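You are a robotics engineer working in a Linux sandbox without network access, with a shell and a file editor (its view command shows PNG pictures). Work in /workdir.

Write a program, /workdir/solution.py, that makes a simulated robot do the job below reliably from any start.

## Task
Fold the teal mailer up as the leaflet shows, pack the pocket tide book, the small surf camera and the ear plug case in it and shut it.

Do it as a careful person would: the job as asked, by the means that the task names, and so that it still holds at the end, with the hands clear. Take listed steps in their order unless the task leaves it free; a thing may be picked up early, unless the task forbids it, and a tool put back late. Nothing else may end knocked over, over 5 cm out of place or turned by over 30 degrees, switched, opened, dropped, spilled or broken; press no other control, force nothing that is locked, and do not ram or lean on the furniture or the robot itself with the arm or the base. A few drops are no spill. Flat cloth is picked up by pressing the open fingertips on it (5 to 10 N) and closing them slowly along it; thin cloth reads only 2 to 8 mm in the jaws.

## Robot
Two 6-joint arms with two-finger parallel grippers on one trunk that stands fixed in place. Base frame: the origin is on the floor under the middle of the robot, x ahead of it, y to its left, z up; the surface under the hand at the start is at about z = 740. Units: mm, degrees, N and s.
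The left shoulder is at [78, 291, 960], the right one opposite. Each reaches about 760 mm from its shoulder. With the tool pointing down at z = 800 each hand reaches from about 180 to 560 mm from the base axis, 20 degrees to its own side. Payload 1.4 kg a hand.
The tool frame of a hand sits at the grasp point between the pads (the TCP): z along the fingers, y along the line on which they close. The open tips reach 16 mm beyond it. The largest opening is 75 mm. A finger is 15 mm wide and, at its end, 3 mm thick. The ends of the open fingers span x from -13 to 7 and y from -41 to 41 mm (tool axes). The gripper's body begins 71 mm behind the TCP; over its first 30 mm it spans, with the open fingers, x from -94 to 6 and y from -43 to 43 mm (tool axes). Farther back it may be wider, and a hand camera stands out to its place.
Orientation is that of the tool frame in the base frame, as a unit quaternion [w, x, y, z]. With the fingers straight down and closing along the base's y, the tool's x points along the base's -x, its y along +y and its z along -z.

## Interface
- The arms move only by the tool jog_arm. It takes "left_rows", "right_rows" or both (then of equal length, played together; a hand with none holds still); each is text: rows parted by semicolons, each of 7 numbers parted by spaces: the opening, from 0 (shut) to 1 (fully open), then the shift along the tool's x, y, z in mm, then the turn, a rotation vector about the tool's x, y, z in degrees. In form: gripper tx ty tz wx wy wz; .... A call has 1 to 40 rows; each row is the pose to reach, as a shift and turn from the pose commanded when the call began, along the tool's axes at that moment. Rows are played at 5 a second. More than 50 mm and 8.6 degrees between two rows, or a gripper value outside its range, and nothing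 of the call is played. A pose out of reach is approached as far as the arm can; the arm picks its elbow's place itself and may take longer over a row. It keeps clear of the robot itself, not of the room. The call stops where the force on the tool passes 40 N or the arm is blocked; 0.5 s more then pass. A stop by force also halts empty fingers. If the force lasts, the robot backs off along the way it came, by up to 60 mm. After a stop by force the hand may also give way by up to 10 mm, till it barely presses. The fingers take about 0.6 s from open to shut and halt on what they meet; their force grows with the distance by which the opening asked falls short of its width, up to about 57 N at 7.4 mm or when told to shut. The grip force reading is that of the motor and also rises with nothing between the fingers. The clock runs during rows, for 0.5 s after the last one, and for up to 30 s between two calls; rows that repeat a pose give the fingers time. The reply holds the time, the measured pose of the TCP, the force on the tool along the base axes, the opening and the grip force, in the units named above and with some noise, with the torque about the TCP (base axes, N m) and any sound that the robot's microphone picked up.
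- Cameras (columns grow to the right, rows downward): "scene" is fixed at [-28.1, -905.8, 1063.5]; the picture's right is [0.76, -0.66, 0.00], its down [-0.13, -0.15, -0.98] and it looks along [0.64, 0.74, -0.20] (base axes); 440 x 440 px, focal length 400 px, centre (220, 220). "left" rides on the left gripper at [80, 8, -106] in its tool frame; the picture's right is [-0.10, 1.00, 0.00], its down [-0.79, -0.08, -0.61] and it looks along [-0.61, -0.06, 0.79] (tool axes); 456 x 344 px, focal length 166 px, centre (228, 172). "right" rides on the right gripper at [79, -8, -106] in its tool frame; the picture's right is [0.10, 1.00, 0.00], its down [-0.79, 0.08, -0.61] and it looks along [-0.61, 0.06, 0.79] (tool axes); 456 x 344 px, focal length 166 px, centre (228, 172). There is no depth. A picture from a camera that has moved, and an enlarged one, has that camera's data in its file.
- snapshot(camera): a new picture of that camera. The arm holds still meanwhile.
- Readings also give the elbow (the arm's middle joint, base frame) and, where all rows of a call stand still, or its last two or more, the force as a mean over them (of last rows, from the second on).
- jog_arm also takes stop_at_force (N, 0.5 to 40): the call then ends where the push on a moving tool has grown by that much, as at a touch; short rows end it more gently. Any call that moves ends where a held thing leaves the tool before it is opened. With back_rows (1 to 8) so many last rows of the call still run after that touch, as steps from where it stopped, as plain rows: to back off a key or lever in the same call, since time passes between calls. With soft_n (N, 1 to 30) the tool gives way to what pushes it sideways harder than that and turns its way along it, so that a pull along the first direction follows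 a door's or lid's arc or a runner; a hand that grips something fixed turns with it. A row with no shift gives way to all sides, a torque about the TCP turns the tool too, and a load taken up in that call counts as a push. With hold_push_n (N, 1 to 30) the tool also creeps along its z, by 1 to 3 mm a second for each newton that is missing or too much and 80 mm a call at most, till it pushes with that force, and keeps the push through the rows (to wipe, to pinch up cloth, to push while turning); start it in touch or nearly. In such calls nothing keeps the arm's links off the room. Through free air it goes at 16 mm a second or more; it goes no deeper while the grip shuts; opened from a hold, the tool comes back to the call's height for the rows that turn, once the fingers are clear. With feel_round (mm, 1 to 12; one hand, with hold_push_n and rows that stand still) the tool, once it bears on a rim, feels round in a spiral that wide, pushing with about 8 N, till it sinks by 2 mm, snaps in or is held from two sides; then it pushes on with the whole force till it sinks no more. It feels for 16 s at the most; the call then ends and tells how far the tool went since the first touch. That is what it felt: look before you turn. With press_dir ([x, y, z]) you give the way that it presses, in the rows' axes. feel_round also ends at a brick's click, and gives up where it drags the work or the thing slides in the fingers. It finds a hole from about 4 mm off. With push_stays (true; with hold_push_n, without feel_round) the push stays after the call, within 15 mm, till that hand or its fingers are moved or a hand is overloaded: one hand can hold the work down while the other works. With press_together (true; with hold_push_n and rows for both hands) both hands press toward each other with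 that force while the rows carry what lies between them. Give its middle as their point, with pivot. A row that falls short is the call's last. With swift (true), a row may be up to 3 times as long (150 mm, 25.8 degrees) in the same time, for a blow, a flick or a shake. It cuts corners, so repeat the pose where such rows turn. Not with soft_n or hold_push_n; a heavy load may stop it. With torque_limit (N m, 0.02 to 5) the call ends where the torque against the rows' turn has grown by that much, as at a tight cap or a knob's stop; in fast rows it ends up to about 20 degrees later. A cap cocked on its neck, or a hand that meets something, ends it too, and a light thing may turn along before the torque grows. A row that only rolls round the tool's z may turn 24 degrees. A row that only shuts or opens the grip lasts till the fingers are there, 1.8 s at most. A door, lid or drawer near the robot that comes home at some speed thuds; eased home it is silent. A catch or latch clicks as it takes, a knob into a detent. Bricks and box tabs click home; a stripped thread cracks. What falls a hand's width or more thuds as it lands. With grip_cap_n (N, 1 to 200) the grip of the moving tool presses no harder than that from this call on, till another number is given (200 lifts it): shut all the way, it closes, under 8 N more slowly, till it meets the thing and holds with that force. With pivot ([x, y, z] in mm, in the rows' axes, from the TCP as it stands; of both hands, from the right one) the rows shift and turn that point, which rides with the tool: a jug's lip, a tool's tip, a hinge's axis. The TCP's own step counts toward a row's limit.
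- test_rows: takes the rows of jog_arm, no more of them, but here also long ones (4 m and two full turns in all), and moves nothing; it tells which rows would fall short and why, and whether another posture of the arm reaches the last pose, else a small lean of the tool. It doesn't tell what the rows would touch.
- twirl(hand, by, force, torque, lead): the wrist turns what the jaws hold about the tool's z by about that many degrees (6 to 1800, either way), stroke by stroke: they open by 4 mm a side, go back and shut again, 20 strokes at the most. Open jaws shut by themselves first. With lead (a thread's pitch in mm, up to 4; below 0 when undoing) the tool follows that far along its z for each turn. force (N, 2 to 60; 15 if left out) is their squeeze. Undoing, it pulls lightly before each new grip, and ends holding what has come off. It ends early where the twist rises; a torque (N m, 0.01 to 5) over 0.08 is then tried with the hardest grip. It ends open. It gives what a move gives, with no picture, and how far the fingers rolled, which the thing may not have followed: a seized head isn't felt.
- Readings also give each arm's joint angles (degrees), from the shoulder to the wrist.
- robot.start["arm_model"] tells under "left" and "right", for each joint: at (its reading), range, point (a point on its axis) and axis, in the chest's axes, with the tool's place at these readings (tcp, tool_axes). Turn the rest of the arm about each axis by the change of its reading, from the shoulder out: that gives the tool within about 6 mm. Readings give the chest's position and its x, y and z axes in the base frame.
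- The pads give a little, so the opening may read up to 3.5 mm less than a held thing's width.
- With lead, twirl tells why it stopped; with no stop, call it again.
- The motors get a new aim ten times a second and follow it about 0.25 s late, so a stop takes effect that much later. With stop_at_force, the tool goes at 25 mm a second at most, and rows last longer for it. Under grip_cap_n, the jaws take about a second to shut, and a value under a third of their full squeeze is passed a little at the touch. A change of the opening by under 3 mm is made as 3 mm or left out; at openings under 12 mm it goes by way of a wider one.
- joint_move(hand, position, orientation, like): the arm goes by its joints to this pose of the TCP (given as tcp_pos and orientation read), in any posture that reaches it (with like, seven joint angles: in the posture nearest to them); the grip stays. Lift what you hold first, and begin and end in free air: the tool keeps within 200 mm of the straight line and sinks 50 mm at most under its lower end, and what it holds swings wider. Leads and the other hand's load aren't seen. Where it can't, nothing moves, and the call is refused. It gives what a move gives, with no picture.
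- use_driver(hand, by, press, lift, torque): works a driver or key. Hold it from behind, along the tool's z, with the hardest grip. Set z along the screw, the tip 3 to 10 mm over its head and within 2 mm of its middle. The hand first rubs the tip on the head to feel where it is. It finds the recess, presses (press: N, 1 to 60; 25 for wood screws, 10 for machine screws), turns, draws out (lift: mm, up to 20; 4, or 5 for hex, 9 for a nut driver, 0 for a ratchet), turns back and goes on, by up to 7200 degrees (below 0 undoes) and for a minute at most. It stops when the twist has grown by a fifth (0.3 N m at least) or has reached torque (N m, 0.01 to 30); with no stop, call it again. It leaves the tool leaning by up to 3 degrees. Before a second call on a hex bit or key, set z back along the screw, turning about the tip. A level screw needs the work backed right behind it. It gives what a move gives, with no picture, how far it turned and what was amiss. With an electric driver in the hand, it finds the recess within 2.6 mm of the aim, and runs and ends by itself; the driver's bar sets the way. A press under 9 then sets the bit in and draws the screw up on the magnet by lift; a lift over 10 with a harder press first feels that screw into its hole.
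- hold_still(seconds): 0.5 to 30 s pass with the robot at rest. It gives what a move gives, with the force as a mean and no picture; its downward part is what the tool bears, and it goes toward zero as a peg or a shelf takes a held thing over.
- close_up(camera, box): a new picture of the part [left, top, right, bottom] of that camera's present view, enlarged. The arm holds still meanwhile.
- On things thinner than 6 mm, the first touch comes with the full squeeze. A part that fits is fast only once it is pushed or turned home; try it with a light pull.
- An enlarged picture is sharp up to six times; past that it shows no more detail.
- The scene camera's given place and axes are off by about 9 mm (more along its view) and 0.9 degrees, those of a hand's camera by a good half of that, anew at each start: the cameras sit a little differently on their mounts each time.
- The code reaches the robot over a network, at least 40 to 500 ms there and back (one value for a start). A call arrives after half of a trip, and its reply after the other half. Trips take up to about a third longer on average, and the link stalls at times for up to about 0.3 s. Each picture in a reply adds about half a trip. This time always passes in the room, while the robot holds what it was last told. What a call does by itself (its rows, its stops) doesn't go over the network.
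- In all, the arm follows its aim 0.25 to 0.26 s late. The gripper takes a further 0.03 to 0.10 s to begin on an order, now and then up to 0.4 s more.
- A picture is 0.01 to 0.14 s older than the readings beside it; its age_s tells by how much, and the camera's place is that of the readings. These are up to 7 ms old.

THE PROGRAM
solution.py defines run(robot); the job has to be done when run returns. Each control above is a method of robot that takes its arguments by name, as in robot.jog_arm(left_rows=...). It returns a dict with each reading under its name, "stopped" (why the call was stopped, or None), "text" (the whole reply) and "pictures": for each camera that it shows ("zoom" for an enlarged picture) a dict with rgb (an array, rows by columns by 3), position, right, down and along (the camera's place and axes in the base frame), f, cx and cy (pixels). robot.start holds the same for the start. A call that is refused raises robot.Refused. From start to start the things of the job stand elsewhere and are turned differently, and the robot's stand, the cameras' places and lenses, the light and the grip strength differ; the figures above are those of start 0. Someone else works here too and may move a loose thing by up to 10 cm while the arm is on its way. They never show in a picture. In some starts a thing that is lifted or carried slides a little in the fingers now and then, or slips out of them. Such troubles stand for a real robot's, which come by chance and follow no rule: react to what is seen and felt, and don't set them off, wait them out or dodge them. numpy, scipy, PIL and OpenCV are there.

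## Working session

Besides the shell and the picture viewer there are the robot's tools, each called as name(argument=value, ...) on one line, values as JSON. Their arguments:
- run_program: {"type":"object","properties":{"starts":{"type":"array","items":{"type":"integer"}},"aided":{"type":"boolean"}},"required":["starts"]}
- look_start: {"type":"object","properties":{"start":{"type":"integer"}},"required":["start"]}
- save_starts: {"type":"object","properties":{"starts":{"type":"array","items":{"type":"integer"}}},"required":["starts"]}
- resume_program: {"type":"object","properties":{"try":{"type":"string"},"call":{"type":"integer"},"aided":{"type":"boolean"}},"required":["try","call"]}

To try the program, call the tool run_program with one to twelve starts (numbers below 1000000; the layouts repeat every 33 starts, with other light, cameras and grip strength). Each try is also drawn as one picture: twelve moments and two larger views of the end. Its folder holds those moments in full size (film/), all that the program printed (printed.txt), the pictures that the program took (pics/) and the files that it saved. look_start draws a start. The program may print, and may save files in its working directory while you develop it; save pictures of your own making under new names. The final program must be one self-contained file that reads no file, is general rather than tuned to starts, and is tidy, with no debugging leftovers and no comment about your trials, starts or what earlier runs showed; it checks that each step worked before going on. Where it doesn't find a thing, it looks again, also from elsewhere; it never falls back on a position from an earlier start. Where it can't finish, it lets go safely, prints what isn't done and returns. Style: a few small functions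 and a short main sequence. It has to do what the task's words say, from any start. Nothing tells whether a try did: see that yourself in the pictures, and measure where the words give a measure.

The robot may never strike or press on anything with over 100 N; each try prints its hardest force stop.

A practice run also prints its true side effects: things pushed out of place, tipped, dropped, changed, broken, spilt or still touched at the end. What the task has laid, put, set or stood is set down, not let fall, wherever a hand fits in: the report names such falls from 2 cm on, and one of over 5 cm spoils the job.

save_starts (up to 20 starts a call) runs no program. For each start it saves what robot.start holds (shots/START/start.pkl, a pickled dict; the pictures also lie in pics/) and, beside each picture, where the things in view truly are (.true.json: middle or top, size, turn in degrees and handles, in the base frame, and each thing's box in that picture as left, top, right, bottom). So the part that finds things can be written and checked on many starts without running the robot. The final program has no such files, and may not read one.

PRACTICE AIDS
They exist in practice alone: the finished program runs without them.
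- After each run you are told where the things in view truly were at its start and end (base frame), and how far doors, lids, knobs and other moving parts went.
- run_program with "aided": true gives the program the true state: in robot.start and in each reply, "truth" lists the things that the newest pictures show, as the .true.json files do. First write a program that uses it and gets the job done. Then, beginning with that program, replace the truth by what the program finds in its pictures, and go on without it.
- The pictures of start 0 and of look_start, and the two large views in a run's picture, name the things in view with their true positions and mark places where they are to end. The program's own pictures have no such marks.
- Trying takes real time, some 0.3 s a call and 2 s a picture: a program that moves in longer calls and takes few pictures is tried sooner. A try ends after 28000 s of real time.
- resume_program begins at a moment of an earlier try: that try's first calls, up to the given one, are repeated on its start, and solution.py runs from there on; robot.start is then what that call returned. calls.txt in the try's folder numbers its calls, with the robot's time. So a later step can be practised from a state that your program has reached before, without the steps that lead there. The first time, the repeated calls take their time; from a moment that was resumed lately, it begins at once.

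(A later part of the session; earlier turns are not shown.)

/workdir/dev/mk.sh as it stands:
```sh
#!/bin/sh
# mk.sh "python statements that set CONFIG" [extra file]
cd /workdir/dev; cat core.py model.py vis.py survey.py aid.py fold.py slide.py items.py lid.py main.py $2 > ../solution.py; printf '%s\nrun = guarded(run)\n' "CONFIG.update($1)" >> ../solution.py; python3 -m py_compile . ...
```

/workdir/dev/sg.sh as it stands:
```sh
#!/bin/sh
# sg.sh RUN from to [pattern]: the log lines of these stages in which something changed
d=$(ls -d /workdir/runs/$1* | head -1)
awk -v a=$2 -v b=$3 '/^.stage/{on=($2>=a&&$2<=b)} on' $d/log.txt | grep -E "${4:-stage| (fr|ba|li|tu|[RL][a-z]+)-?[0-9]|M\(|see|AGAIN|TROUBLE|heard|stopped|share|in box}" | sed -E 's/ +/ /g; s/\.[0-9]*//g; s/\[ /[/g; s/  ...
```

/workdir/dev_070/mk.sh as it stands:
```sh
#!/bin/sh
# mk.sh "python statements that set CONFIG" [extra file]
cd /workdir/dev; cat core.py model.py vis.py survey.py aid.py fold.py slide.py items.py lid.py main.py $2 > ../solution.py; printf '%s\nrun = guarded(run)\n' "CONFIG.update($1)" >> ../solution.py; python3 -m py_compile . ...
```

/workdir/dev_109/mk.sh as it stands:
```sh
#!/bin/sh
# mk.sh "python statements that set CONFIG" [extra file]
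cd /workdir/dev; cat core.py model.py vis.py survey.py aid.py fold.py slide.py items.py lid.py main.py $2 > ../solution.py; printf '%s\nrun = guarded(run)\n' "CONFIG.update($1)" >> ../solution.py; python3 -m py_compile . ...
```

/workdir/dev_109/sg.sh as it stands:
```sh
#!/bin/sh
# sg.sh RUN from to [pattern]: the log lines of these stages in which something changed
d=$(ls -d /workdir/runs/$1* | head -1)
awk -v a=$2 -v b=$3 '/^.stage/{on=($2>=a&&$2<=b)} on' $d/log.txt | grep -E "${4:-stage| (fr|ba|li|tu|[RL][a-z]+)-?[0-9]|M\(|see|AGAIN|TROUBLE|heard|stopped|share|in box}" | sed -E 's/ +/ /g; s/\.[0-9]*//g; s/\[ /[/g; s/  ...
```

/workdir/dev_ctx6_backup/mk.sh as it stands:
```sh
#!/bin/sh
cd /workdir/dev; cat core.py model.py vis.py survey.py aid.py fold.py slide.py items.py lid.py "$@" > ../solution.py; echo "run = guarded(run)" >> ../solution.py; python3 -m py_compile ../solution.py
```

resume_program(try="111_start29", call=380, aided=true)

```text
start 29: the program ran to its end; ended at 1004 s after 112 calls; force stops 0; side effects: none; picture: runs/113_start29/film.png
truly, at the start (base frame, mm): teal mailer middle [320.0, 195.0, 741.0], turned 46.0 degrees; pocket tide book middle [513.0, 449.0, 748.0], turned 33.0 degrees; teal mailer inside top [318.0, 198.0, 743.0], turned 46.0 degrees; small surf camera middle [305.0, -157.0, 752.0], turned 69.0 degrees; ear plug case middle [332.0, 451.0, 749.0], turned 63.0 degrees; teal mailer right lid wing middle [270.0, 387.0, 741.0], turned to 0.0 degrees (shut 90.0, open 0.0); teal mailer left front ear middle [304.0, 57.0, 741.0], turned to -0.0 degrees (shut 90.0, open 0.0); teal mailer left wall top middle [211.0, 82.0, 741.0], turned to 0.0 degrees (shut 90.0, open 0.0); teal mailer left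 inner wall middle [187.0, 57.0, 741.0], turned to 0.0 degrees (shut 90.0, open 0.0); teal mailer right back ear middle [337.0, 334.0, 741.0], turned to 0.0 degrees (shut 90.0, open 0.0); teal mailer left outer wall middle [235.0, 107.0, 741.0], turned to -0.0 degrees (shut 90.0, open 0.0); teal mailer lid middle [198.0, 313.0, 741.0], turned to -0.0 degrees (shut 90.0, open 0.0); teal mailer tuck flap middle [141.0, 368.0, 741.0], turned to -0.0 degrees (shut 90.0, open 0.0); teal mailer back wall middle [259.0, 255.0, 741.0], turned to -0.0 degrees (shut 90.0, open 0.0); teal mailer front wall middle [382.0, 136.0, 741.0], turned to 0.0 degrees (shut 90.0, open 0.0); teal mailer right outer wall middle [406.0, 283.0, 741.0], turned to -0.0 degrees (shut 90.0, open 0.0)
truly, at the end (base frame, mm): teal mailer middle [422.0, 113.0, 741.0], turned -86.0 degrees; pocket tide book middle [399.0, 573.0, 748.0], turned 3.0 degrees; teal mailer inside top [426.0, 114.0, 743.0], turned -86.0 degrees; small surf camera middle [353.0, -323.0, 752.0], turned 93.0 degrees; ear plug case middle [307.0, 566.0, 749.0], turned 38.0 degrees; teal mailer left inner wall middle [409.0, 304.0, 742.0], turned to -0.0 degrees (shut 90.0, open 0.0); teal mailer left wall top middle [411.0, 270.0, 742.0], turned to -0.0 degrees (shut 90.0, open 0.0); teal mailer left front ear middle [383.0, 196.0, 774.0], turned to 94.5 degrees (shut 90.0, open 0.0); teal mailer left lid wing middle [484.0, 221.0, 856.0], turned to 0.8 degrees (shut 90.0, open 0.0); teal mailer left outer wall middle [413.0, 235.0, 742.0], turned to 0.1 degrees (shut 90.0, open 0.0); teal mailer left back ear middle [450.0, 202.0, 774.0], turned to 91.6 degrees (shut 90.0, open 0.0); teal mailer front wall middle [365.0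, 109.0, 773.0], turned to 84.3 degrees (shut 90.0, open 0.0); teal mailer tuck flap middle [503.0, 119.0, 935.0], turned to 0.9 degrees (shut 90.0, open 0.0); leaflet middle [628.0, -258.0, 873.0], turned -109.0 degrees; teal mailer lid middle [492.0, 118.0, 856.0], turned to -1.5 degrees (shut 90.0, open 0.0); teal mailer right inner wall middle [436.0, -78.0, 742.0], turned to -0.0 degrees (shut 90.0, open 0.0)
truly, parts that move: teal mailer right lid wing turns from 90 (shut) to 0 (open) degrees: 0 at the start, -8.7 to 0 on the way, -1.3 at the end; teal mailer left front ear turns from 90 (shut) to 0 (open) degrees: -0 at the start, -1 to 158.9 on the way, 94.5 at the end; teal mailer left wall top turns from 90 (shut) to 0 (open) degrees: 0 at the start, 0 to 0 on the way, -0 at the end; teal mailer left inner wall turns from 90 (shut) to 0 (open) degrees: 0 at the start, 0 to 0 on the way, -0 at the end; teal mailer right back ear turns from 90 (shut) to 0 (open) degrees: 0 at the start, -25.6 to 163 on the way, 97.2 at the end; teal mailer left outer wall turns from 90 (shut) to 0 (open) degrees: -0 at the start, -0 to 0.1 on the way, 0.1 at the end; teal mailer lid turns from 90 (shut) to 0 (open) degrees: -0 at the start, -2.2 to -0 on the way, -1.5 at the end; teal mailer tuck flap turns from 90 (shut) to 0 (open) degrees: -0 at the start, -0 to 1.3 on the way, 0.9 at the end
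```

```bash
cd /workdir/dev; ./sg.sh 113_start29 9 12 "stage| (fr|ba|[RL](fe|be|o|w))-?[0-9]|see|leant|AGAIN|TROU" | sed 's/|head.*//' | cut -c1-120; ./mk.sh 'resume=("111_start30",11),until="packing"'
```

```text
stage 9 729
t747 l[342 212 763] e[-2 4 -0] F[-2 4 4] w0 Lfe3
t750 l[409 182 770] e[-2 -0 0] F[2 4 -2] w0 Lfe95
t752 l[390 146 764] e[-8 -2 0] F[2 1 -1] w0 fr74 Lfe158
t763 l[412 168 765] e[1 0 -1] F[-2 -2 1] w0 Lfe117
t765 l[394 247 798] e[0 0 1] F[-0 0 -3] w0 Lfe95
t774 l[450 180 769] e[-3 -2 -1] F[2 2 -2] w0 ba89 Lbe97
t777 l[472 146 770] e[4 -0 6] F[1 1 -2] w0 ba76 Lbe154
t789 l[452 169 765] e[0 1 -1] F[-3 -2 2] w0 Lbe114
t791 l[450 246 797] e[0 0 0] F[-1 -3 -1] w0 Lbe92
t802 l[488 166 783] e[1 0 -2] F[5 1 0] w0 ba92
t816 l[366 166 784] e[-8 0 -0] F[-6 4 5] w0 M(420 113 -87 t0) fr93 ba91
t819 l[317 243 826] e[2 0 2] F[-0 -1 -2] w0 fr84
 see (432 88 -91) err(2 4 1) Lfe95/99 Lbe92/92 fr84/83 ba91/91
stage 10 863
t889 r[352 -33 766] e[3 -7 2] F[-1 -8 4] w0 Rfe8
t893 r[412 -0 767] e[-3 -0 -2] F[1 -1 -2] w0 Rfe92
t895 r[393 35 762] e[-8 2 -1] F[-1 -0 1] w0 fr77 Rfe155
t906 r[413 14 765] e[-1 -0 -1] F[2 1 -4] w0 Rfe115
t908 r[397 -65 796] e[-0 -0 -0] F[3 1 -4] w0 Rfe93
t916 r[458 -1 767] e[0 -1 -2] F[3 -1 -3] w0 Rbe91
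t920 r[478 37 772] e[6 1 8] F[-2 -2 0] w0 ba68 Rbe163
t931 r[456 13 766] e[0 -1 -0] F[-2 -0 2] w0 Rbe116
t934 r[454 -64 796] e[0 -1 -0] F[2 1 -3] w0 Rbe97
t940 r[552 10 787] e[3 -6 2] F[-2 -4 0] w0 Rw-4
t945 r[496 12 791] e[5 -4 6] F[0 -3 3] w0 ba85 li-2 Rw-9
t948 r[527 -62 821] e[-0 -1 -3] F[6 1 -2] w0 M(422 113 -86 t0) ba83 Rw-1
t959 r[365 14 785] e[-13 -1 0] F[-6 -5 4] w0 fr92
t961 r[319 -60 824] e[-0 0 0] F[1 2 -3] w0 fr84
 see (434 88 -90) err(2 2 0) Rfe93/93 Rbe97/96 fr84/83 ba83/82
```

resume_program(try="111_start30", call=457, aided=true)

```text
start 30: the program ran to its end; ended at 1632 s after 476 calls; force stops 0; side effects: none; picture: runs/114_start30/film.png
truly, at the start (base frame, mm): teal mailer middle [483.0, 96.0, 741.0], turned 152.0 degrees; pocket tide book middle [563.0, 404.0, 748.0], turned -107.0 degrees; teal mailer inside top [481.0, 93.0, 743.0], turned 152.0 degrees; small surf camera middle [270.0, -205.0, 752.0], turned 107.0 degrees; ear plug case middle [572.0, 274.0, 749.0], turned -31.0 degrees; teal mailer right lid wing middle [313.0, -6.0, 741.0], turned to 0.0 degrees (shut 90.0, open 0.0); teal mailer right front ear middle [424.0, 223.0, 741.0], turned to -0.0 degrees (shut 90.0, open 0.0); teal mailer tuck flap middle [366.0, -124.0, 741.0], turned to -0.0 degrees (shut 90.0, open 0.0); teal mailer lid middle [404.0, -54.0, 741.0], turned to -0.0 degrees (shut 90.0, open 0.0); teal mailer right inner wall middle [314.0, 186.0, 741.0], turned to 0.0 degrees (shut 90.0, open 0.0); teal mailer right back ear middle [345.0, 74.0, 741.0], turned to 0.0 degrees (shut 90.0, open 0.0); teal mailer right wall top middle [344.0, 170.0, 741.0], turned to 0.0 degrees (shut 90.0, open 0.0); teal mailer right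 outer wall middle [375.0, 154.0, 741.0], turned to -0.0 degrees (shut 90.0, open 0.0); teal mailer back wall middle [443.0, 21.0, 741.0], turned to -0.0 degrees (shut 90.0, open 0.0); teal mailer left lid wing middle [495.0, -102.0, 741.0], turned to 0.0 degrees (shut 90.0, open 0.0); teal mailer front wall middle [523.0, 172.0, 741.0], turned to 0.0 degrees (shut 90.0, open 0.0)
truly, at the end (base frame, mm): teal mailer middle [502.0, 116.0, 741.0], turned -84.0 degrees; pocket tide book middle [355.0, 558.0, 748.0], turned -179.0 degrees; teal mailer inside top [506.0, 117.0, 743.0], turned -84.0 degrees; small surf camera middle [360.0, -333.0, 752.0], turned 91.0 degrees; ear plug case middle [452.0, 560.0, 749.0], turned -117.0 degrees; teal mailer left lid wing middle [532.0, 222.0, 855.0], turned to -0.0 degrees (shut 90.0, open 0.0); teal mailer left wall top middle [493.0, 203.0, 805.0], turned to 86.0 degrees (shut 90.0, open 0.0); teal mailer left outer wall middle [493.0, 207.0, 773.0], turned to 89.5 degrees (shut 90.0, open 0.0); teal mailer left inner wall middle [493.0, 200.0, 774.0], turned to 93.3 degrees (shut 90.0, open 0.0); teal mailer tuck flap middle [518.0, 118.0, 931.0], turned to 1.3 degrees (shut 90.0, open 0.0); teal mailer left back ear middle [524.0, 207.0, 772.0], turned to 89.5 degrees (shut 90.0, open 0.0); teal mailer front wall middle [447.0, 111.0, 773.0], turned to 87.7 degrees (shut 90.0, open 0.0); teal mailer lid middle [542.0, 120.0, 855.0], turned to 19.4 degrees (shut 90.0, open 0.0); teal mailer back wall middle [557.0, 122.0, 773.0], turned to 87.9 degrees (shut 90.0, open 0.0); teal mailer right inner wall middle [521.0, -71.0, 768.0], turned to 0.3 degrees (shut 90.0, open 0.0); teal mailer right lid wing middle [529.0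, 34.0, 848.0], turned to 78.5 degrees (shut 90.0, open 0.0)
truly, parts that move: teal mailer right lid wing turns from 90 (shut) to 0 (open) degrees: 0 at the start, 0 to 137.5 on the way, 78.5 at the end; teal mailer right front ear turns from 90 (shut) to 0 (open) degrees: -0 at the start, -6.9 to 154.8 on the way, 89.2 at the end; teal mailer tuck flap turns from 90 (shut) to 0 (open) degrees: -0 at the start, -1.6 to 4.3 on the way, 1.3 at the end; teal mailer lid turns from 90 (shut) to 0 (open) degrees: -0 at the start, -9.8 to 45.8 on the way, 19.4 at the end; teal mailer right inner wall turns from 90 (shut) to 0 (open) degrees: 0 at the start, -10 to 6.7 on the way, 0.3 at the end; teal mailer right back ear turns from 90 (shut) to 0 (open) degrees: 0 at the start, -54.1 to 153.5 on the way, 88.3 at the end; teal mailer right wall top turns from 90 (shut) to 0 (open) degrees: 0 at the start, -8 to 12.8 on the way, 0.2 at the end; teal mailer right outer wall turns from 90 (shut) to 0 (open) degrees: -0 at the start, -0.1 to 90.7 on the way, 15.3 at the end
Not done: folding the right inner wall, and the steps after it.
```

```bash
cd /workdir/dev; ./sg.sh 114_start30 11 14 | sed 's/|head.*//' | cut -c1-120; ./mk.sh 'resume=("111_start69",18)'
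```

```text
stage 11 800
t823 r[437 -96 770] e[2 22 20] F[2 -2 1] w30 Ro8 Rt7 Ri7
t825 r[434 -103 760] e[0 0 2] F[-3 0 1] w30 Ro6 Rt4 Ri4
t830 r[434 16 872] e[-1 4 0] F[-3 -2 1] w30 ba72 Rw20 Ro88 Rt6 Ri5
t833 r[430 -152 810] e[-1 0 -2] F[-2 -0 1] w30 Ro35 Rt0 Ri0
t838 l[429 105 842] e[1 -0 -1] F[0 1 -2] w0 M(449 98 -90 t0)
 see (439 95 -91) err(1 -2 -0) Ro35/33 ba72/71
AGAIN folding the right outer wall
t874 r[493 14 784] e[-1 -0 -0] F[-3 -0 2] w0 ba91
t879 r[271 -377 975] e[1 2 0] F[2 -0 1] w0 Ro39
 see (439 95 -91) err(2 -2 -0) Ro35/37 ba90/89
stage 12 896
t920 l[442 285 762] e[-4 -19 12] F[1 3 3] w30 Lo6 Lt7 Li7
t923 l[444 288 760] e[0 -2 1] F[-4 -2 1] w30 Lt4 Li4
t928 l[440 172 871] e[-1 -2 -0] F[3 2 1] w30 ba86 Lo88 Lt7 Li6
t930 l[444 340 809] e[-0 1 -3] F[-4 -3 1] w30 Lt0 Li0
t933 l[269 380 975] e[-0 0 -0] F[3 1 1] w30 Lo35
 see (440 94 -91) err(1 -1 -0) Lo0/34 ba86/85
stage 13 952
t973 l[431 180 852] e[-2 -2 1] F[2 2 -1] w0 Lo90 Lt7 Li6
t976 l[455 162 803] e[-14 -8 -8] F[-0 1 4] w66 Lfe95 Lt67 Li11
t978 l[461 166 787] e[-8 -0 -6] F[1 -0 4] w66 Lfe93 Lt87 Li14
t980 r[430 79 841] e[0 -1 -2] F[1 2 -2] w0 Lt89
t982 r[364 -99 891] e[-2 -2 1] F[4 4 0] w0 Li12
t984 l[470 158 789] e[-1 -5 -2] F[-1 1 4] w54 Lt86 Li27
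t986 l[466 165 765] e[-5 -0 -6] F[1 -1 3] w42 Lfe91 Lbe93 Lt92 Li53
t988 l[467 170 762] e[-4 -3 -3] F[-1 -1 4] w21 M(449 93 -91 t0) Lbe89 Lt88 Li77
t990 l[472 174 764] e[0 -4 1] F[-1 -2 5] w8(8 g35) M(454 90 -91 t2) Lt70 Li110
t991 l[467 174 757] e[-4 1 -6] F[-2 1 0] w18 M(454 92 -90 t0)
t993 l[469 177 758] e[-2 1 -3] F[1 -0 1] w8(8 g54) M(455 94 -91 t1)
t998 l[463 177 746] e[-8 1 -7] F[-3 1 24] w9(9 g4) fr88 ba88 Lt90 Li90 |heard: click, click
t1002 l[470 177 754] e[0 0 0] F[-0 -2 -1] w30 M(452 101 -93 t0)
 see (442 98 -94) err(-2 -1 -1) Lo90/91 Lt89/-6 Li90/95 ba88/87
stage 14 1018
t1030 l[427 107 751] e[-2 -1 -2] F[0 0 3] w0 Ro36
t1041 r[424 -11 831] e[0 -18 -19] F[-3 -7 1] w0 ba85 Rw41 Ro83 Rt-8 Ri-10
t1044 r[460 -11 800] e[-0 -26 -10] F[-6 -13 7] w65 M(462 111 -87 t0) ba87 Rfe97 Rbe96 Rw95 Ro91 Rt7 Ri0
t1046 r[469 -6 803] e[8 -26 9] F[-8 -12 15] w65 M(465 115 -84 t0) Rt13 Ri5
t1048 l[432 110 843] e[1 1 -0] F[0 -1 -2] w0 M(475 197 -98 t0) Rfe88 Rbe91 Rw69 Ro60 Rt2 Ri2
t1052 r[453 12 775] e[-10 -10 -16] F[-1 -3 0] w54 M(480 222 -100 t0)
t1054 r[450 9 755] e[-13 -9 -16] F[-0 -0 2] w42 M(483 240 -100 t0) Ro49
TROUBLE lock_wall the wall is not between the jaws
t1066 l[434 106 787] e[4 -3 3] F[-2 1 3] w0 M(498 236 -93 t0) li2 Rw67 Ro44
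t1067 l[447 101 769] e[17 -7 15] F[-4 1 8] w0 M(523 235 -95 t1) ba89 li9 Ro28
t1070 l[429 109 741] e[-1 0 -2] F[0 -1 16] w0 M(531 238 -94 t0) li-1 Rw68 Ro36
t1071 r[460 2 758] e[-0 -1 -0] F[1 1 -1] w75 M(535 253 -95 t0)
TROUBLE facing the tabs did not click
AGAIN folding the right inner wall
t1090 l[406 123 894] e[0 -0 -0] F[1 -0 -2] w0 Lt89
 see (527 249 -96) err(4 1 -0) Ro37/36 Rt1/1 Ri1/2 ba90/88
t1125 l[477 280 776] e[-1 -0 -1] F[1 0 1] w2 M(540 253 -94 t0) fr90
t1129 l[378 119 779] e[1 -0 1] F[4 -1 -0] w2 M(445 99 -89 t0)
 see (435 96 -90) err(1 -1 0)
t1166 r[427 4 851] e[-0 0 0] F[-2 -3 1] w0 Rw86 Ro90
t1169 r[473 -11 806] e[9 -26 -4] F[-4 -11 6] w66 M(453 107 -83 t0) Rfe91 Rw101 Rt7
t1171 r[480 -9 803] e[16 -29 9] F[-5 -10 13] w66 M(455 108 -81 t0) Rw137 Rt12 Ri5
t1174 l[426 107 844] e[0 0 -0] F[1 0 -2] w0 M(457 194 -95 t0) Rw71 Ro62 Rt2 Ri2
t1175 l[364 284 891] e[-0 0 1] F[-2 -1 -2] w0 M(457 196 -95 t0)
t1178 r[457 13 776] e[-8 -9 -15] F[-2 -3 2] w54 M(462 225 -95 t0) Ro60
t1179 r[454 9 755] e[-11 -9 -17] F[0 -1 3] w42 M(461 244 -94 t0) Ro47
TROUBLE lock_wall the wall is not between the jaws
t1192 l[434 101 791] e[9 -5 7] F[-3 -0 8] w0 M(478 248 -92 t0) li7 Rw80 Ro39
t1193 l[458 95 783] e[32 -11 29] F[-4 0 12] w0 M(499 245 -91 t0) li13 Ro33
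t1195 l[453 110 760] e[27 4 16] F[-6 1 22] w0 M(513 251 -98 t10) li36 Rw75 Ro5
t1197 r[464 1 758] e[-1 -2 -1] F[1 2 -2] w75 M(543 250 -103 t0) li34 Rbe89 Rw78 Ro-0
TROUBLE facing the tabs did not click
AGAIN folding the right inner wall
t1208 r[272 -381 974] e[2 -1 -0] F[2 0 1] w75 Rw81
t1209 l[438 117 745] e[1 -0 3] F[-3 1 4] w0 li32
t1211 l[439 115 747] e[0 -1 1] F[1 0 0] w0 li29 Ro2
t1212 l[433 118 756] e[-0 0 -0] F[2 -1 -2] w0 ba90 li16 Rw75 Ro11
 see (536 245 -104) err(4 -1 -0) Ro11/9 Rt1/-0 Ri1/5 ba90/100
t1249 l[510 280 796] e[18 -1 18] F[-0 -1 4] w50 M(545 250 -103 t11) li28 |the left forearm leant on something, up to 6 N
t1251 l[507 280 791] e[14 -1 13] F[1 -2 2] w3 M(566 245 -103 t3) fr84 tu3 |the left forearm leant on something, up to 9 
t1254 l[390 117 788] e[13 -2 10] F[4 -1 2] w3 M(461 99 -88 t0) fr87 li24 |the left forearm leant on something, up to 8 N
t1260 l[341 244 911] e[-0 -0 1] F[2 0 1] w30 li17
 see (451 96 -89) err(0 2 -1)
t1279 l[442 107 787] e[1 -1 3] F[0 1 3] w0 M(476 36 -101 t0)
t1280 l[452 100 767] e[11 -8 13] F[-0 -2 6] w0 M(475 42 -102 t0)
t1283 l[449 101 753] e[8 -8 9] F[-2 -3 16] w0 M(472 50 -101 t0) |the left forearm leant on something, up to 8 N
t1288 r[442 -97 776] e[-1 -0 -2] F[0 -1 1] w0 Ro14 |the left forearm leant on something, up to 8 N
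t1291 r[438 5 848] e[-5 -0 -3] F[-5 -5 2] w0 Rw129 |the left forearm leant on something, up to 9 N
t1294 r[485 -11 802] e[5 -29 -8] F[-5 -12 5] w65 M(489 69 -94 t0) Rw138 |the left forearm leant on something, up to 14 N
t1296 r[499 -15 796] e[19 -38 2] F[-5 -14 8] w65 M(496 75 -91 t0) Rw133 |the left forearm leant on something, up to 15 N
t1299 l[440 109 842] e[-0 -0 -1] F[-1 2 -2] w0 M(498 75 -82 t0) Rw78 |the left forearm leant on something, up to 11 N
t1300 l[378 288 890] e[-0 1 0] F[-0 -2 -2] w0 ba88 li15
t1303 r[470 15 774] e[-11 -10 -17] F[-3 -3 1] w54 M(499 84 -83 t0)
t1304 r[477 20 766] e[-4 -2 -5] F[-1 -2 4] w42 M(495 95 -81 t1)
t1306 r[480 15 764] e[-1 0 -1] F[-3 -1 3] w21 M(477 114 -73 t0)
t1308 r[484 14 766] e[2 4 3] F[1 3 1] w2 M(497 110 -85 t0) li12 Rfe87 Rw76
t1312 r[484 16 765] e[3 3 3] F[1 1 2] w2 M(499 110 -85 t0)
TROUBLE lock_wall the wall is not between the jaws
t1320 l[456 111 744] e[15 2 0] F[6 -1 11] w0 M(496 112 -84 t0)
t1322 r[484 17 766] e[-0 0 0] F[-1 -1 1] w75 M(494 113 -83 t0) Rw78
TROUBLE facing the tabs did not click
AGAIN folding the right inner wall
t1325 r[483 19 766] e[-0 1 0] F[-0 0 -0] w75 Li92
t1337 l[454 116 758] e[0 1 -0] F[3 -1 -3] w0 M(492 113 -82 t0)
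t1339 l[442 123 822] e[1 1 0] F[-0 -1 -0] w0 tu-1
 see (482 109 -83) err(3 -1 -0) Ro11/13 Rt1/-1 Ri1/6 ba88/96
t1374 l[440 118 790] e[13 -8 12] F[-0 1 3] w50 M(492 112 -82 t6) li19 |the left forearm leant on something, up to 4 N
t1376 l[438 119 787] e[11 -7 9] F[-1 -1 2] w2 M(509 114 -82 t4) fr84 li22 |the left forearm leant on something, up to 6 
t1379 l[395 110 786] e[18 -9 8] F[4 -1 -2] w2 M(467 103 -86 t3) |the left forearm leant on something, up to 6 N
t1381 l[398 110 789] e[2 0 3] F[-1 0 -1] w30 M(467 103 -86 t0) fr88 li17 |the left forearm leant on something, up to 5 N
t1386 l[340 245 911] e[-1 0 1] F[4 0 1] w30 tu1
 see (457 100 -87) err(2 3 -0)
t1404 l[454 110 787] e[6 -3 3] F[1 -0 2] w0 M(497 42 -96 t0)
t1405 l[459 106 764] e[10 -7 10] F[1 -2 2] w0 M(488 53 -96 t1) li15
t1408 l[456 106 753] e[8 -7 9] F[-0 -2 17] w0 M(483 57 -97 t0) |the left forearm leant on something, up to 5 N
t1412 r[463 -162 822] e[-1 -2 0] F[-3 0 1] w75 Rt0 |the left forearm leant on something, up to 7 N
t1417 r[451 13 851] e[-4 2 0] F[-4 -4 1] w0 Rw130 |the left forearm leant on something, up to 8 N
t1420 r[497 -6 801] e[6 -30 -9] F[-5 -12 5] w66 M(498 72 -92 t0) Rw136 |the left forearm leant on something, up to 13 N
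t1422 r[509 -9 790] e[18 -39 -3] F[-3 -13 6] w66 M(506 79 -88 t0) Rw131 |the left forearm leant on something, up to 13 N
t1424 l[447 112 844] e[-1 -1 0] F[-0 1 -2] w0 M(503 79 -81 t0) Rfe95 Rw80 |the left forearm leant on something, up to 10
t1428 r[479 21 772] e[-13 -11 -20] F[-2 -3 1] w54 M(504 89 -82 t0) Rfe92
t1430 r[485 23 761] e[-7 -5 -10] F[-0 -1 4] w42 M(499 98 -81 t1)
t1432 r[490 22 763] e[-2 0 -2] F[-1 0 3] w33 M(501 99 -83 t4) Rfe114 Rw87
t1434 r[492 19 764] e[-1 2 1] F[2 3 0] w33 Rfe105
t1436 r[490 21 762] e[-2 -0 -1] F[-2 -2 2] w33 Rfe102
t1437 r[492 19 763] e[-1 0 1] F[0 1 2] w33 Rfe100
TROUBLE lock_wall the wall is not between the jaws
t1444 l[464 107 767] e[15 -6 13] F[-1 0 3] w0 M(503 93 -85 t3) fr86 Rfe104 |the left forearm leant on something, up to 4
t1446 l[454 112 743] e[6 -1 -0] F[3 0 14] w0 M(497 92 -82 t0) Lt87 |the left forearm leant on something, up to 4 N
t1448 r[490 19 760] e[-1 1 -0] F[-0 -2 -0] w75 Rfe92
TROUBLE facing the tabs did not click
AGAIN folding the right inner wall
t1452 r[487 18 763] e[5 -0 -5] F[8 7 -5] w75 fr84
t1454 r[467 17 820] e[0 -0 -1] F[5 4 -2] w75 fr86 Rw80
t1456 r[454 15 893] e[1 -0 -1] F[1 0 -2] w75 li13 tu-2
t1463 l[452 112 759] e[-0 -0 0] F[2 -2 -1] w0 M(494 92 -82 t0) fr88
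 see (484 88 -83) err(1 -2 -0) Ro11/14 Rt1/-9 Ri1/12 ba88/95
t1500 l[440 96 790] e[13 -8 12] F[-1 -0 3] w50 M(494 91 -81 t5) li18 |the left forearm leant on something, up to 4 N
t1502 l[439 96 788] e[12 -8 10] F[1 -0 2] w2 M(509 92 -82 t2) |the left forearm leant on something, up to 6 N
t1505 l[396 109 786] e[19 -10 8] F[3 -0 -1] w2 M(469 102 -86 t1) fr86 |the left forearm leant on something, up to 6 N
t1506 l[397 109 787] e[1 -0 1] F[-0 1 -0] w30 fr88 |the left forearm leant on something, up to 4 N
t1512 l[341 245 910] e[-1 0 0] F[3 1 0] w30 tu0
 see (459 98 -87) err(2 3 -0)
t1530 l[482 102 816] e[31 -10 32] F[-0 2 8] w0 M(491 44 -95 t23) li46 tu4
t1531 l[464 107 759] e[13 -5 5] F[-0 -1 2] w0 M(492 63 -94 t0) li21 |the left forearm leant on something, up to 5 N
t1543 r[454 12 850] e[-2 2 -0] F[-2 -2 1] w0 tu1 Rw121 |the left forearm leant on something, up to 10 N
t1546 r[498 -5 801] e[5 -28 -10] F[-5 -11 4] w65 M(502 73 -90 t0) Rw134 |the left forearm leant on something, up to 13 N
t1548 r[508 -10 790] e[15 -38 -3] F[-5 -13 7] w65 M(508 79 -87 t0) Rw128 |the left forearm leant on something, up to 13 
t1550 l[450 112 842] e[-0 -0 -1] F[0 -1 -2] w0 M(513 82 -81 t0) li18 Rw80 |the left forearm leant on something, up to 11
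t1554 r[484 21 775] e[-9 -10 -16] F[-2 -4 2] w54 M(512 90 -81 t0)
t1556 r[491 25 768] e[-3 -3 -4] F[-0 0 4] w42 M(509 100 -81 t0)
t1557 r[496 23 764] e[1 2 -1] F[1 2 1] w21 M(500 110 -78 t0)
t1559 r[498 20 766] e[3 4 3] F[2 4 0] w2 M(511 114 -85 t0) Rfe89
TROUBLE lock_wall the wall is not between the jaws
t1568 l[455 109 788] e[4 -3 4] F[2 -0 3] w0 Li93
t1572 l[482 108 764] e[0 0 0] F[-1 1 -1] w0 |the left forearm leant on something, up to 11 N |stopped in row 10 (left ha
TROUBLE facing stopped in row 10 (left hand): the arm was blocked; the commanded pose is now the measured one
AGAIN folding the right inner wall
t1578 r[472 20 831] e[0 1 -0] F[2 2 -1] w16 li20
t1587 l[465 112 764] e[-6 1 -7] F[3 -1 -1] w0 M(503 116 -84 t0)
 see (492 112 -85) err(3 2 -1) Ro11/13 Rt1/-4 Ri1/8 ba88/100
```

```bash
cd /workdir; ls; wc -l dev/*.py | tail -40; cat dev/mk.sh
```

```text
__pycache__
dev
dev_070
dev_109
dev_ctx6_backup
pics
runs
shots
solution.py
start0
v
    86 dev/survey.py
    12 dev/t1.py
    18 dev/t10.py
    25 dev/t11.py
    16 dev/t12.py
    18 dev/t12b.py
    12 dev/t12c.py
    27 dev/t13.py
    17 dev/t14.py
    23 dev/t14b.py
    10 dev/t14c.py
     8 dev/t15.py
     6 dev/t16.py
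    16 dev/t17.py
    13 dev/t18.py
    19 dev/t19.py
    16 dev/t2.py
     6 dev/t20.py
    19 dev/t21.py
    11 dev/t22.py
    10 dev/t23.py
    25 dev/t24.py
     9 dev/t25.py
    13 dev/t26.py
    14 dev/t27.py
    19 dev/t28.py
    29 dev/t29.py
    18 dev/t3.py
    22 dev/t30.py
    10 dev/t4.py
    11 dev/t5.py
    25 dev/t6.py
     8 dev/t7.py
    15 dev/t8.py
    15 dev/t9.py
    14 dev/u.py
   249 dev/vis.py
     8 dev/x1.py
    11 dev/x2.py
  3739 total
#!/bin/sh
# mk.sh "python statements that set CONFIG" [extra file]
cd /workdir/dev; cat core.py model.py vis.py survey.py aid.py fold.py slide.py items.py lid.py main.py $2 > ../solution.py; printf '%s\nrun = guarded(run)\n' "CONFIG.update($1)" >> ../solution.py; python3 -m py_compile ../solution.py
```

```bash
cd /workdir/dev; cat core.py model.py
```

```text
import copy
import re

import numpy as np
import cv2
from scipy.optimize import least_squares
from scipy.spatial.transform import Rotation

TABLE = 740.0
X, Y, Z = np.eye(3)
FLIP = np.diag([-1.0, 1.0, -1.0])
TIP = np.array([2.0, 0.0, 16.0])                      # middle of the fingers' ends, tool frame
LOW = np.array([-148, -88, 2, -88, 2, -118.0])
HIGH = np.array([173, 118, 175, 88, 178, 118.0])
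STIFFNESS = np.array([80, 80, 80, 10, 10, 10.0])      # N m / rad
FRICTION = np.array([0.27, 0.95, 0.55, 0.45, 0.6, 0.45])  # degrees by which a moving joint trails
HULL = np.array([(0, 0, 0)] + [(x, y, z) for x in (-96, 4) for y in (-43, 43) for z in (-87, -180)]
                + [(100, y, z) for y in (-25, 25) for z in (-105, -150)])  # corners of the hand and its camera


class Trouble(Exception):
    """A step did not work."""


# ---------------------------------------------------------------- geometry

def vec(*values):
    return np.array(values, float)


def unit(v):
    return v / np.linalg.norm(v)


def turn(rotvec):
    """Rotation matrix of a rotation vector in degrees."""
    return cv2.Rodrigues(np.radians(np.asarray(rotvec, float)))[0]


def turn_of(R):
    return np.degrees(Rotation.from_matrix(R).as_rotvec())


def pose(R=np.eye(3), p=(0, 0, 0)):
    T = np.eye(4)
    T[:3, :3], T[:3, 3] = R, p
    return T


def small(x):
    """Pose of a shift and a rotation vector."""
    return pose(turn(x[3:6]), x[:3])


def inv(T):
    return pose(T[:3, :3].T, -T[:3, :3].T @ T[:3, 3])


def apply(T, points):
    return np.asarray(points, float) @ T[:3, :3].T + T[:3, 3]


def yaw_of(T):
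    return np.degrees(np.arctan2(T[1, 0], T[0, 0]))


def wrap(degrees):
    return (degrees + 180) % 360 - 180


def on_table(x, y, yaw):
    return pose(turn(yaw * Z), (x, y, TABLE))


def forward(side, q):
    """Pose of the fingers' ends, and the joints' points and axes."""
    R, p = np.eye(3), vec(60, 300 * side, 960)
    points, axes = [], []
    for axis, angle, link in zip((-side * Z, Y, Y, Y, side * X, side * Z), q - vec(0, 0, 90, 90, 90, 0),
                                 ((20, 0, 0), (0, 0, 264), (245, 0, 60), (0, 0, -74), (0, 0, 0), (-44, 0, -166.3))):
        points.append(p)
        axes.append(R @ axis)
        R = R @ turn(axis * angle)
        p = p + R @ link
    return pose(R @ FLIP, p + R @ FLIP @ TIP), np.array(points), np.array(axes)


def inverse(side, T):
    """Joint angles for a pose of the fingers' ends; NaN where it is too far."""
    w = apply(T, -TIP - (44, 0, 166.3)) - (60, 300 * side, 960)
    swing = np.arctan2(w[1], w[0])
    pitch, tilt, roll = Rotation.from_matrix(turn(-np.degrees(swing) * Z) @ T[:3, :3] @ FLIP).as_euler("YXZ")
    r, z = np.hypot(w[0], w[1]) - 20 + 74 * np.sin(pitch), w[2] + 74 * np.cos(pitch)
    span, upper, fore = np.hypot(r, z), 264, np.hypot(245, 60)
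    if not 100 < span < upper + fore:
        return np.full(6, np.nan)
    shoulder = np.arctan2(r, z) - np.arccos((upper ** 2 + span ** 2 - fore ** 2) / (2 * upper * span))
    elbow = np.pi - np.arccos((upper ** 2 + fore ** 2 - span ** 2) / (2 * upper * fore)) + np.arctan2(60, 245)
    return np.degrees([-side * swing, shoulder, elbow, pitch - shoulder - elbow + np.pi,
                       side * tilt + np.pi / 2, side * roll])


def between(A, B, share):
    R = A[:3, :3] @ turn(share * turn_of(A[:3, :3].T @ B[:3, :3]))
    return pose(R, A[:3, 3] + share * (B[:3, 3] - A[:3, 3]))


# ---------------------------------------------------------------- arms

class Arm:
    """One arm, moved in true coordinates: its calibration, friction and give are allowed for."""

    def __init__(self, robot, name):
        self.robot, self.name, self.side = robot, name, 1 if name == "left" else -1
        self.errors = np.zeros(18)          # joint offsets, base shift and turn, camera turn, hand shift
        self.stated = self.lens = None      # the camera's pose in the frame of the fingers' ends, as told and as found
        self.clicks = 0                     # how many were heard so far
        self.read(robot.start)
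        self.sent = self.sensed
        self.aim, self.opening = self.at, self.width
        self.force, self.drag = np.zeros(3), np.zeros(6)
        self.taken_at = None                # where the thing in the jaws was picked up
        self.bearing = np.zeros(3)          # where on the hand the force acts

    def read(self, reply):
        w, x, y, z = reply[self.name + "_orientation"]
        self.sensed = pose(Rotation.from_quat([x, y, z, w]).as_matrix(), reply[self.name + "_tcp_pos"]) @ pose(p=TIP)
        self.q = inverse(self.side, self.sensed)
        self.width = reply[self.name + "_grip_width"]
        self.clicks += "".join(re.findall("heard:.*", reply.get("text", ""))).count("click")

    def true_pose(self, q, errors):
        return self.mount(errors) @ forward(self.side, q + errors[:6])[0] @ pose(p=errors[15:])

    def mount(self, errors):
        foot = pose(p=(60, 300 * self.side, 900))
        return foot @ small(errors[6:12]) @ inv(foot)

    @property
    def at(self):
        return self.true_pose(self.q, self.errors)

    def camera(self, q):
        return self.true_pose(q, self.errors) @ pose(turn(self.errors[12:15])) @ self.lens

    def joints(self, T):
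        return inverse(self.side, inv(self.mount(self.errors)) @ T @ pose(p=-self.errors[15:])) - self.errors[:6]

    def reaches(self, T, elbow=32):
        q, hull = self.joints(T), apply(T, HULL)
        on_body = (hull[:, 0] < 185) & (hull[:, 2] < 860) & (np.abs(hull[:, 1]) < 470)
        return bool(np.all((q > LOW + 5) & (q < HIGH - 5)) and q[2] > elbow and not on_body.any())

    def within(self, T):
        """The pose, tilted about the fingers' ends as far as the arm needs to get there."""
        across = unit(np.cross(Z, T[:3, 3] - (60, 300 * self.side, 0)))
        for angle in sorted(range(-40, 41, 2), key=abs):
            for axis in (T[:3, 1], across):
                tilted = pose(turn(angle * axis) @ T[:3, :3], T[:3, 3])
                if self.reaches(tilted):
                    return tilted
        raise Trouble(f"the {self.name} hand cannot reach {T[:3, 3].round()}")

    def command(self, T, force, before):
        """The pose to command so that the fingers' ends come to T and push with this force."""
        q = self.joints(T)
        if np.isnan(q).any():
            raise Trouble(f"the {self.name} hand cannot reach {T[:3, 3].round()}")
        self.drag = np.clip(self.drag + np.nan_to_num(q - self.joints(before)) / 0.25, -1, 1)
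        tool, points, axes = forward(self.side, q)
        torque = np.cross(axes, apply(tool, self.bearing) - points) @ force / 1000
        return forward(self.side, q + np.degrees(torque / STIFFNESS) + FRICTION * self.drag)[0]

    def plan(self, way, speed):
        """Commanded poses and openings, row by row, along way points (pose, opening, force)."""
        rows = []
        for point in way:
            T, opening, force = (tuple(point) + (None, None))[:3] if isinstance(point, tuple) else (point, None, None)
            opening = self.opening if opening is None else opening
            force = np.zeros(3) if force is None else np.asarray(force, float)
            T, A, F, before = self.within(T), self.aim, self.force, self.aim
            travel = np.linalg.norm(T[:3, 3] - A[:3, 3] + (force - F) * (2, 2, 1.2))
            twist = np.linalg.norm(turn_of(A[:3, :3].T @ T[:3, :3]))
            count = int(np.ceil(max(travel / (speed / 5), twist / (speed / 12), (twist + 1.4 * np.linalg.norm(force - F)) / 5, 1)))
            for k in range(1, count + 1):
                step = between(A, T, k / count)
                rows.append((self.command(step, F + (force - F) * k / count, before), opening))
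                before = step
            self.aim, self.opening, self.force = T, opening, force
        return rows

    def text(self, rows):
        back = inv(self.sent @ pose(p=-TIP))
        steps = [(back @ T @ pose(p=-TIP), opening) for T, opening in rows]
        return "; ".join(" ".join(f"{v:.3f}" for v in (min(opening / 75, 1), *T[:3, 3], *turn_of(T[:3, :3])))
                         for T, opening in steps)

    def move(self, *way, speed=120, rest=1, **options):
        return play({self: self.plan(way, speed)}, rest, **options)

    def follow(self, *way, speed=60, limit=3):
        """Push along way points (pose, opening, force) one by one, adding the force that the hand's lag calls for."""
        extra = np.zeros(3)
        for T, opening, force in way:
            self.move((T, opening, force + extra), speed=speed)
            _, points, axes = forward(self.side, self.q)
            levers = np.cross(axes, self.sensed[:3, 3] - points)
            extra = extra + 0.6 * np.linalg.solve(levers.T / STIFFNESS @ levers / 1000, (self.aim - self.at)[:3, 3])
            extra *= limit / max(np.linalg.norm(extra), limit)

    def jump(self, T, settle=1.2):
        """Go by the joints, through free air; this also puts the commanded pose beyond doubt."""
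        self.force, self.drag = np.zeros(3), np.zeros(6)
        T = self.within(T)
        q = self.joints(T)
        sent = forward(self.side, q)[0]
        x, y, z, w = Rotation.from_matrix(sent[:3, :3]).as_quat()
        for _ in range(3):
            stop = self.robot.joint_move(hand=self.name, position=apply(sent, -TIP).tolist(), orientation=[w, x, y, z],
                                         like=np.insert(q, 2, 0).tolist())["stopped"]
            self.sent, self.aim = sent, T
            self.wait(settle)
            if not stop:
                return
            self.give_up_aim()
            if q[2] > 60 or self.at[2, 3] < TABLE + 70:     # else it was the friction of a stretched arm, read as a force
                break
        raise Trouble(stop)

    def wait(self, seconds):
        reply = self.robot.hold_still(seconds=seconds)
        self.read(reply)
        watch(reply, [self])

    def relax(self):
        """Stop pushing: command the pose that the hand has."""
        self.aim, self.force, self.bearing = self.at, np.zeros(3), np.zeros(3)
        play({self: [(between(self.sent, self.sensed, k / 5), self.opening) for k in range(1, 6)]}, 0)

    def give_up_aim(self):
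        """After a stop, the robot's commanded pose is the measured one."""
        self.sent, self.aim, self.force = self.sensed, self.at, np.zeros(3)


def play(plans, rest=1, may_stop=False, **options):
    """Play the planned rows of one or both arms together; a stop is trouble unless it is allowed for."""
    count = max(len(rows) for rows in plans.values()) + rest
    plans = {arm: rows + rows[-1:] * (count - len(rows)) for arm, rows in plans.items()}
    first = next(iter(plans))
    both = (first, first.other)
    for _ in range(20):
        reply = first.robot.jog_arm(**{arm.name + "_rows": arm.text(rows[:40]) for arm, rows in plans.items()}, **options)
        for arm in both:
            arm.read(reply)
        stop = reply["stopped"] or ""
        short = max(map(float, sum(re.findall(r"short by ([\d.]+) mm and ([\d.]+)", reply["text"]), ("0",))))
        if "left the tool" in stop and first.taken_at is None:      # the card sprang out of the jaws: go on from there
            done = min(int(re.search(r"row (\d+)", stop)[1]), len(plans[first])) - 1
            left = len(plans[first]) - done
            for arm in both:
                rows = plans[arm][done:] if arm in plans else [(arm.sent, arm.opening)] * left
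                arm.sent = arm.sensed
                plans[arm] = [(between(arm.sent, rows[0][0], share), rows[0][1]) for share in (0.25, 0.5, 0.75)] + rows
        elif stop or short > 5:
            for arm in both if stop else plans:
                arm.give_up_aim()
            if may_stop:
                watch(reply, list(plans))
                return reply
            raise Trouble(stop or "a hand fell short of its way") from watch(reply, list(plans))
        else:
            for arm, rows in plans.items():
                arm.sent, plans[arm] = rows[:40][-1][0], rows[40:]
        watch(reply, list(plans))
        if not plans[first]:
            return reply
    raise Trouble("a move was stopped again and again")


def both_arms(robot):
    left, right = Arm(robot, "left"), Arm(robot, "right")
    left.other, right.other = right, left
    return left, right


# ---------------------------------------------------------------- the mailer

BOARD = 2.8


def box(x0, x1, y0, y1):
    return [(x0, y0), (x1, y0), (x1, y1), (x0, y1)]


def panels():
    """Each panel's parent, a point on its crease, the way it extends from there, and its outline.

    The mailer's frame lies under the middle of its floor: x to its right, y toward the lid."""
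    tuck = [(75, 221.7), (75, 258), (72, 269), (65, 276), (55, 279)]
    table = {"floor": (None, (0, 0), X, box(-90.7, 90.7, -54, 54)),
             "front": ("floor", (0, -54), -Y, box(-87.4, 87.4, -117, -54)),
             "back": ("floor", (0, 54), Y, box(-87.4, 87.4, 54, 117)),
             "lid": ("back", (0, 117), Y, box(-80.5, 80.5, 117, 221.7)),
             "tuck": ("lid", (0, 221.7), Y, tuck + [(-x, y) for x, y in tuck[::-1]])}
    ear = vec((87.4, 57.5), (133, 57.5), (136, 60), (136, 100), (111, 113.5), (87.4, 115))
    wing = vec((80, 118), (92, 121), (105, 130), (118, 144), (131, 163), (131, 196), (80, 213))
    inner = vec((160.5, -51), (222.5, -49), (222.5, 49), (160.5, 51))
    for s in (1, -1):
        for name, parent, crease, shape in (("front ear", "front", 87.4, ear * (1, -1)), ("back ear", "back", 87.4, ear),
                                            ("wing", "lid", 79.6, wing), ("outer", "floor", 90.7, box(90.7, 153.8, -56, 56)),
                                            ("top", ("outer", s), 153.8, box(153.8, 160.5, -52, 52)),
                                            ("inner", ("top", s), 160.5, inner)):
            table[name, s] = (parent, (s * crease, 0), s * X, np.asarray(shape) * (s, 1))
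    return {name: (parent, vec(*at, BOARD / 2), way, np.c_[shape, np.full(len(shape), BOARD / 2)])
            for name, (parent, at, way, shape) in table.items()}


PANELS = panels()
CREASES = [name for name in PANELS if name != "floor"]


class Mailer:
    """Where the mailer lies and how far each crease is folded."""

    def __init__(self, x, y, yaw):
        self.state = {"x": x, "y": y, "yaw": yaw, **{name: 0.0 for name in CREASES}}

    def __getitem__(self, name):
        return self.state[name]

    def but(self, changes):
        other = Mailer(0, 0, 0)
        other.state = {**self.state, **changes}
        return other

    @property
    def frame(self):
        return on_table(self["x"], self["y"], self["yaw"])

    def poses(self):
        """For each panel, the pose that takes its points on the flat blank to where they are now."""
        poses = {"floor": self.frame}
        for name in CREASES:
            parent, at, way, _ = PANELS[name]
            R = turn(self[name] * vec(way[1], -way[0], 0))
            poses[name] = poses[parent] @ pose(R, at - R @ at)
        return poses

    def shapes(self):
        return {name: apply(T, PANELS[name][3]) for name, T in self.poses().items()}


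def rim_points(step=6):
    """Points along the edges of all panels: their panel, place, and the way out of the panel."""
    owners, points, outs = [], [], []
    for index, (_, _, _, shape) in enumerate(PANELS.values()):
        for a, b in zip(shape, np.roll(shape, -1, 0)):
            count, out = int(np.linalg.norm(b - a) / step), unit(np.cross(b - a, Z))
            for k in range(count):
                owners.append(index)
                points.append(a + (b - a) * (k + 0.5) / count)
                outs.append(out * np.sign(out @ (a - shape.mean(0))))
    return np.array(owners), np.array(points), np.array(outs)


RIM_OWNER, RIM, RIM_OUT = rim_points()


def rim(mailer, points=RIM):
    """Where these points, one for each of the rim's, are on the folded mailer."""
    T = np.array(list(mailer.poses().values()))[RIM_OWNER]
    return np.einsum("nij,...nj->...ni", T[:, :3, :3], points) + T[:, :3, 3]
```

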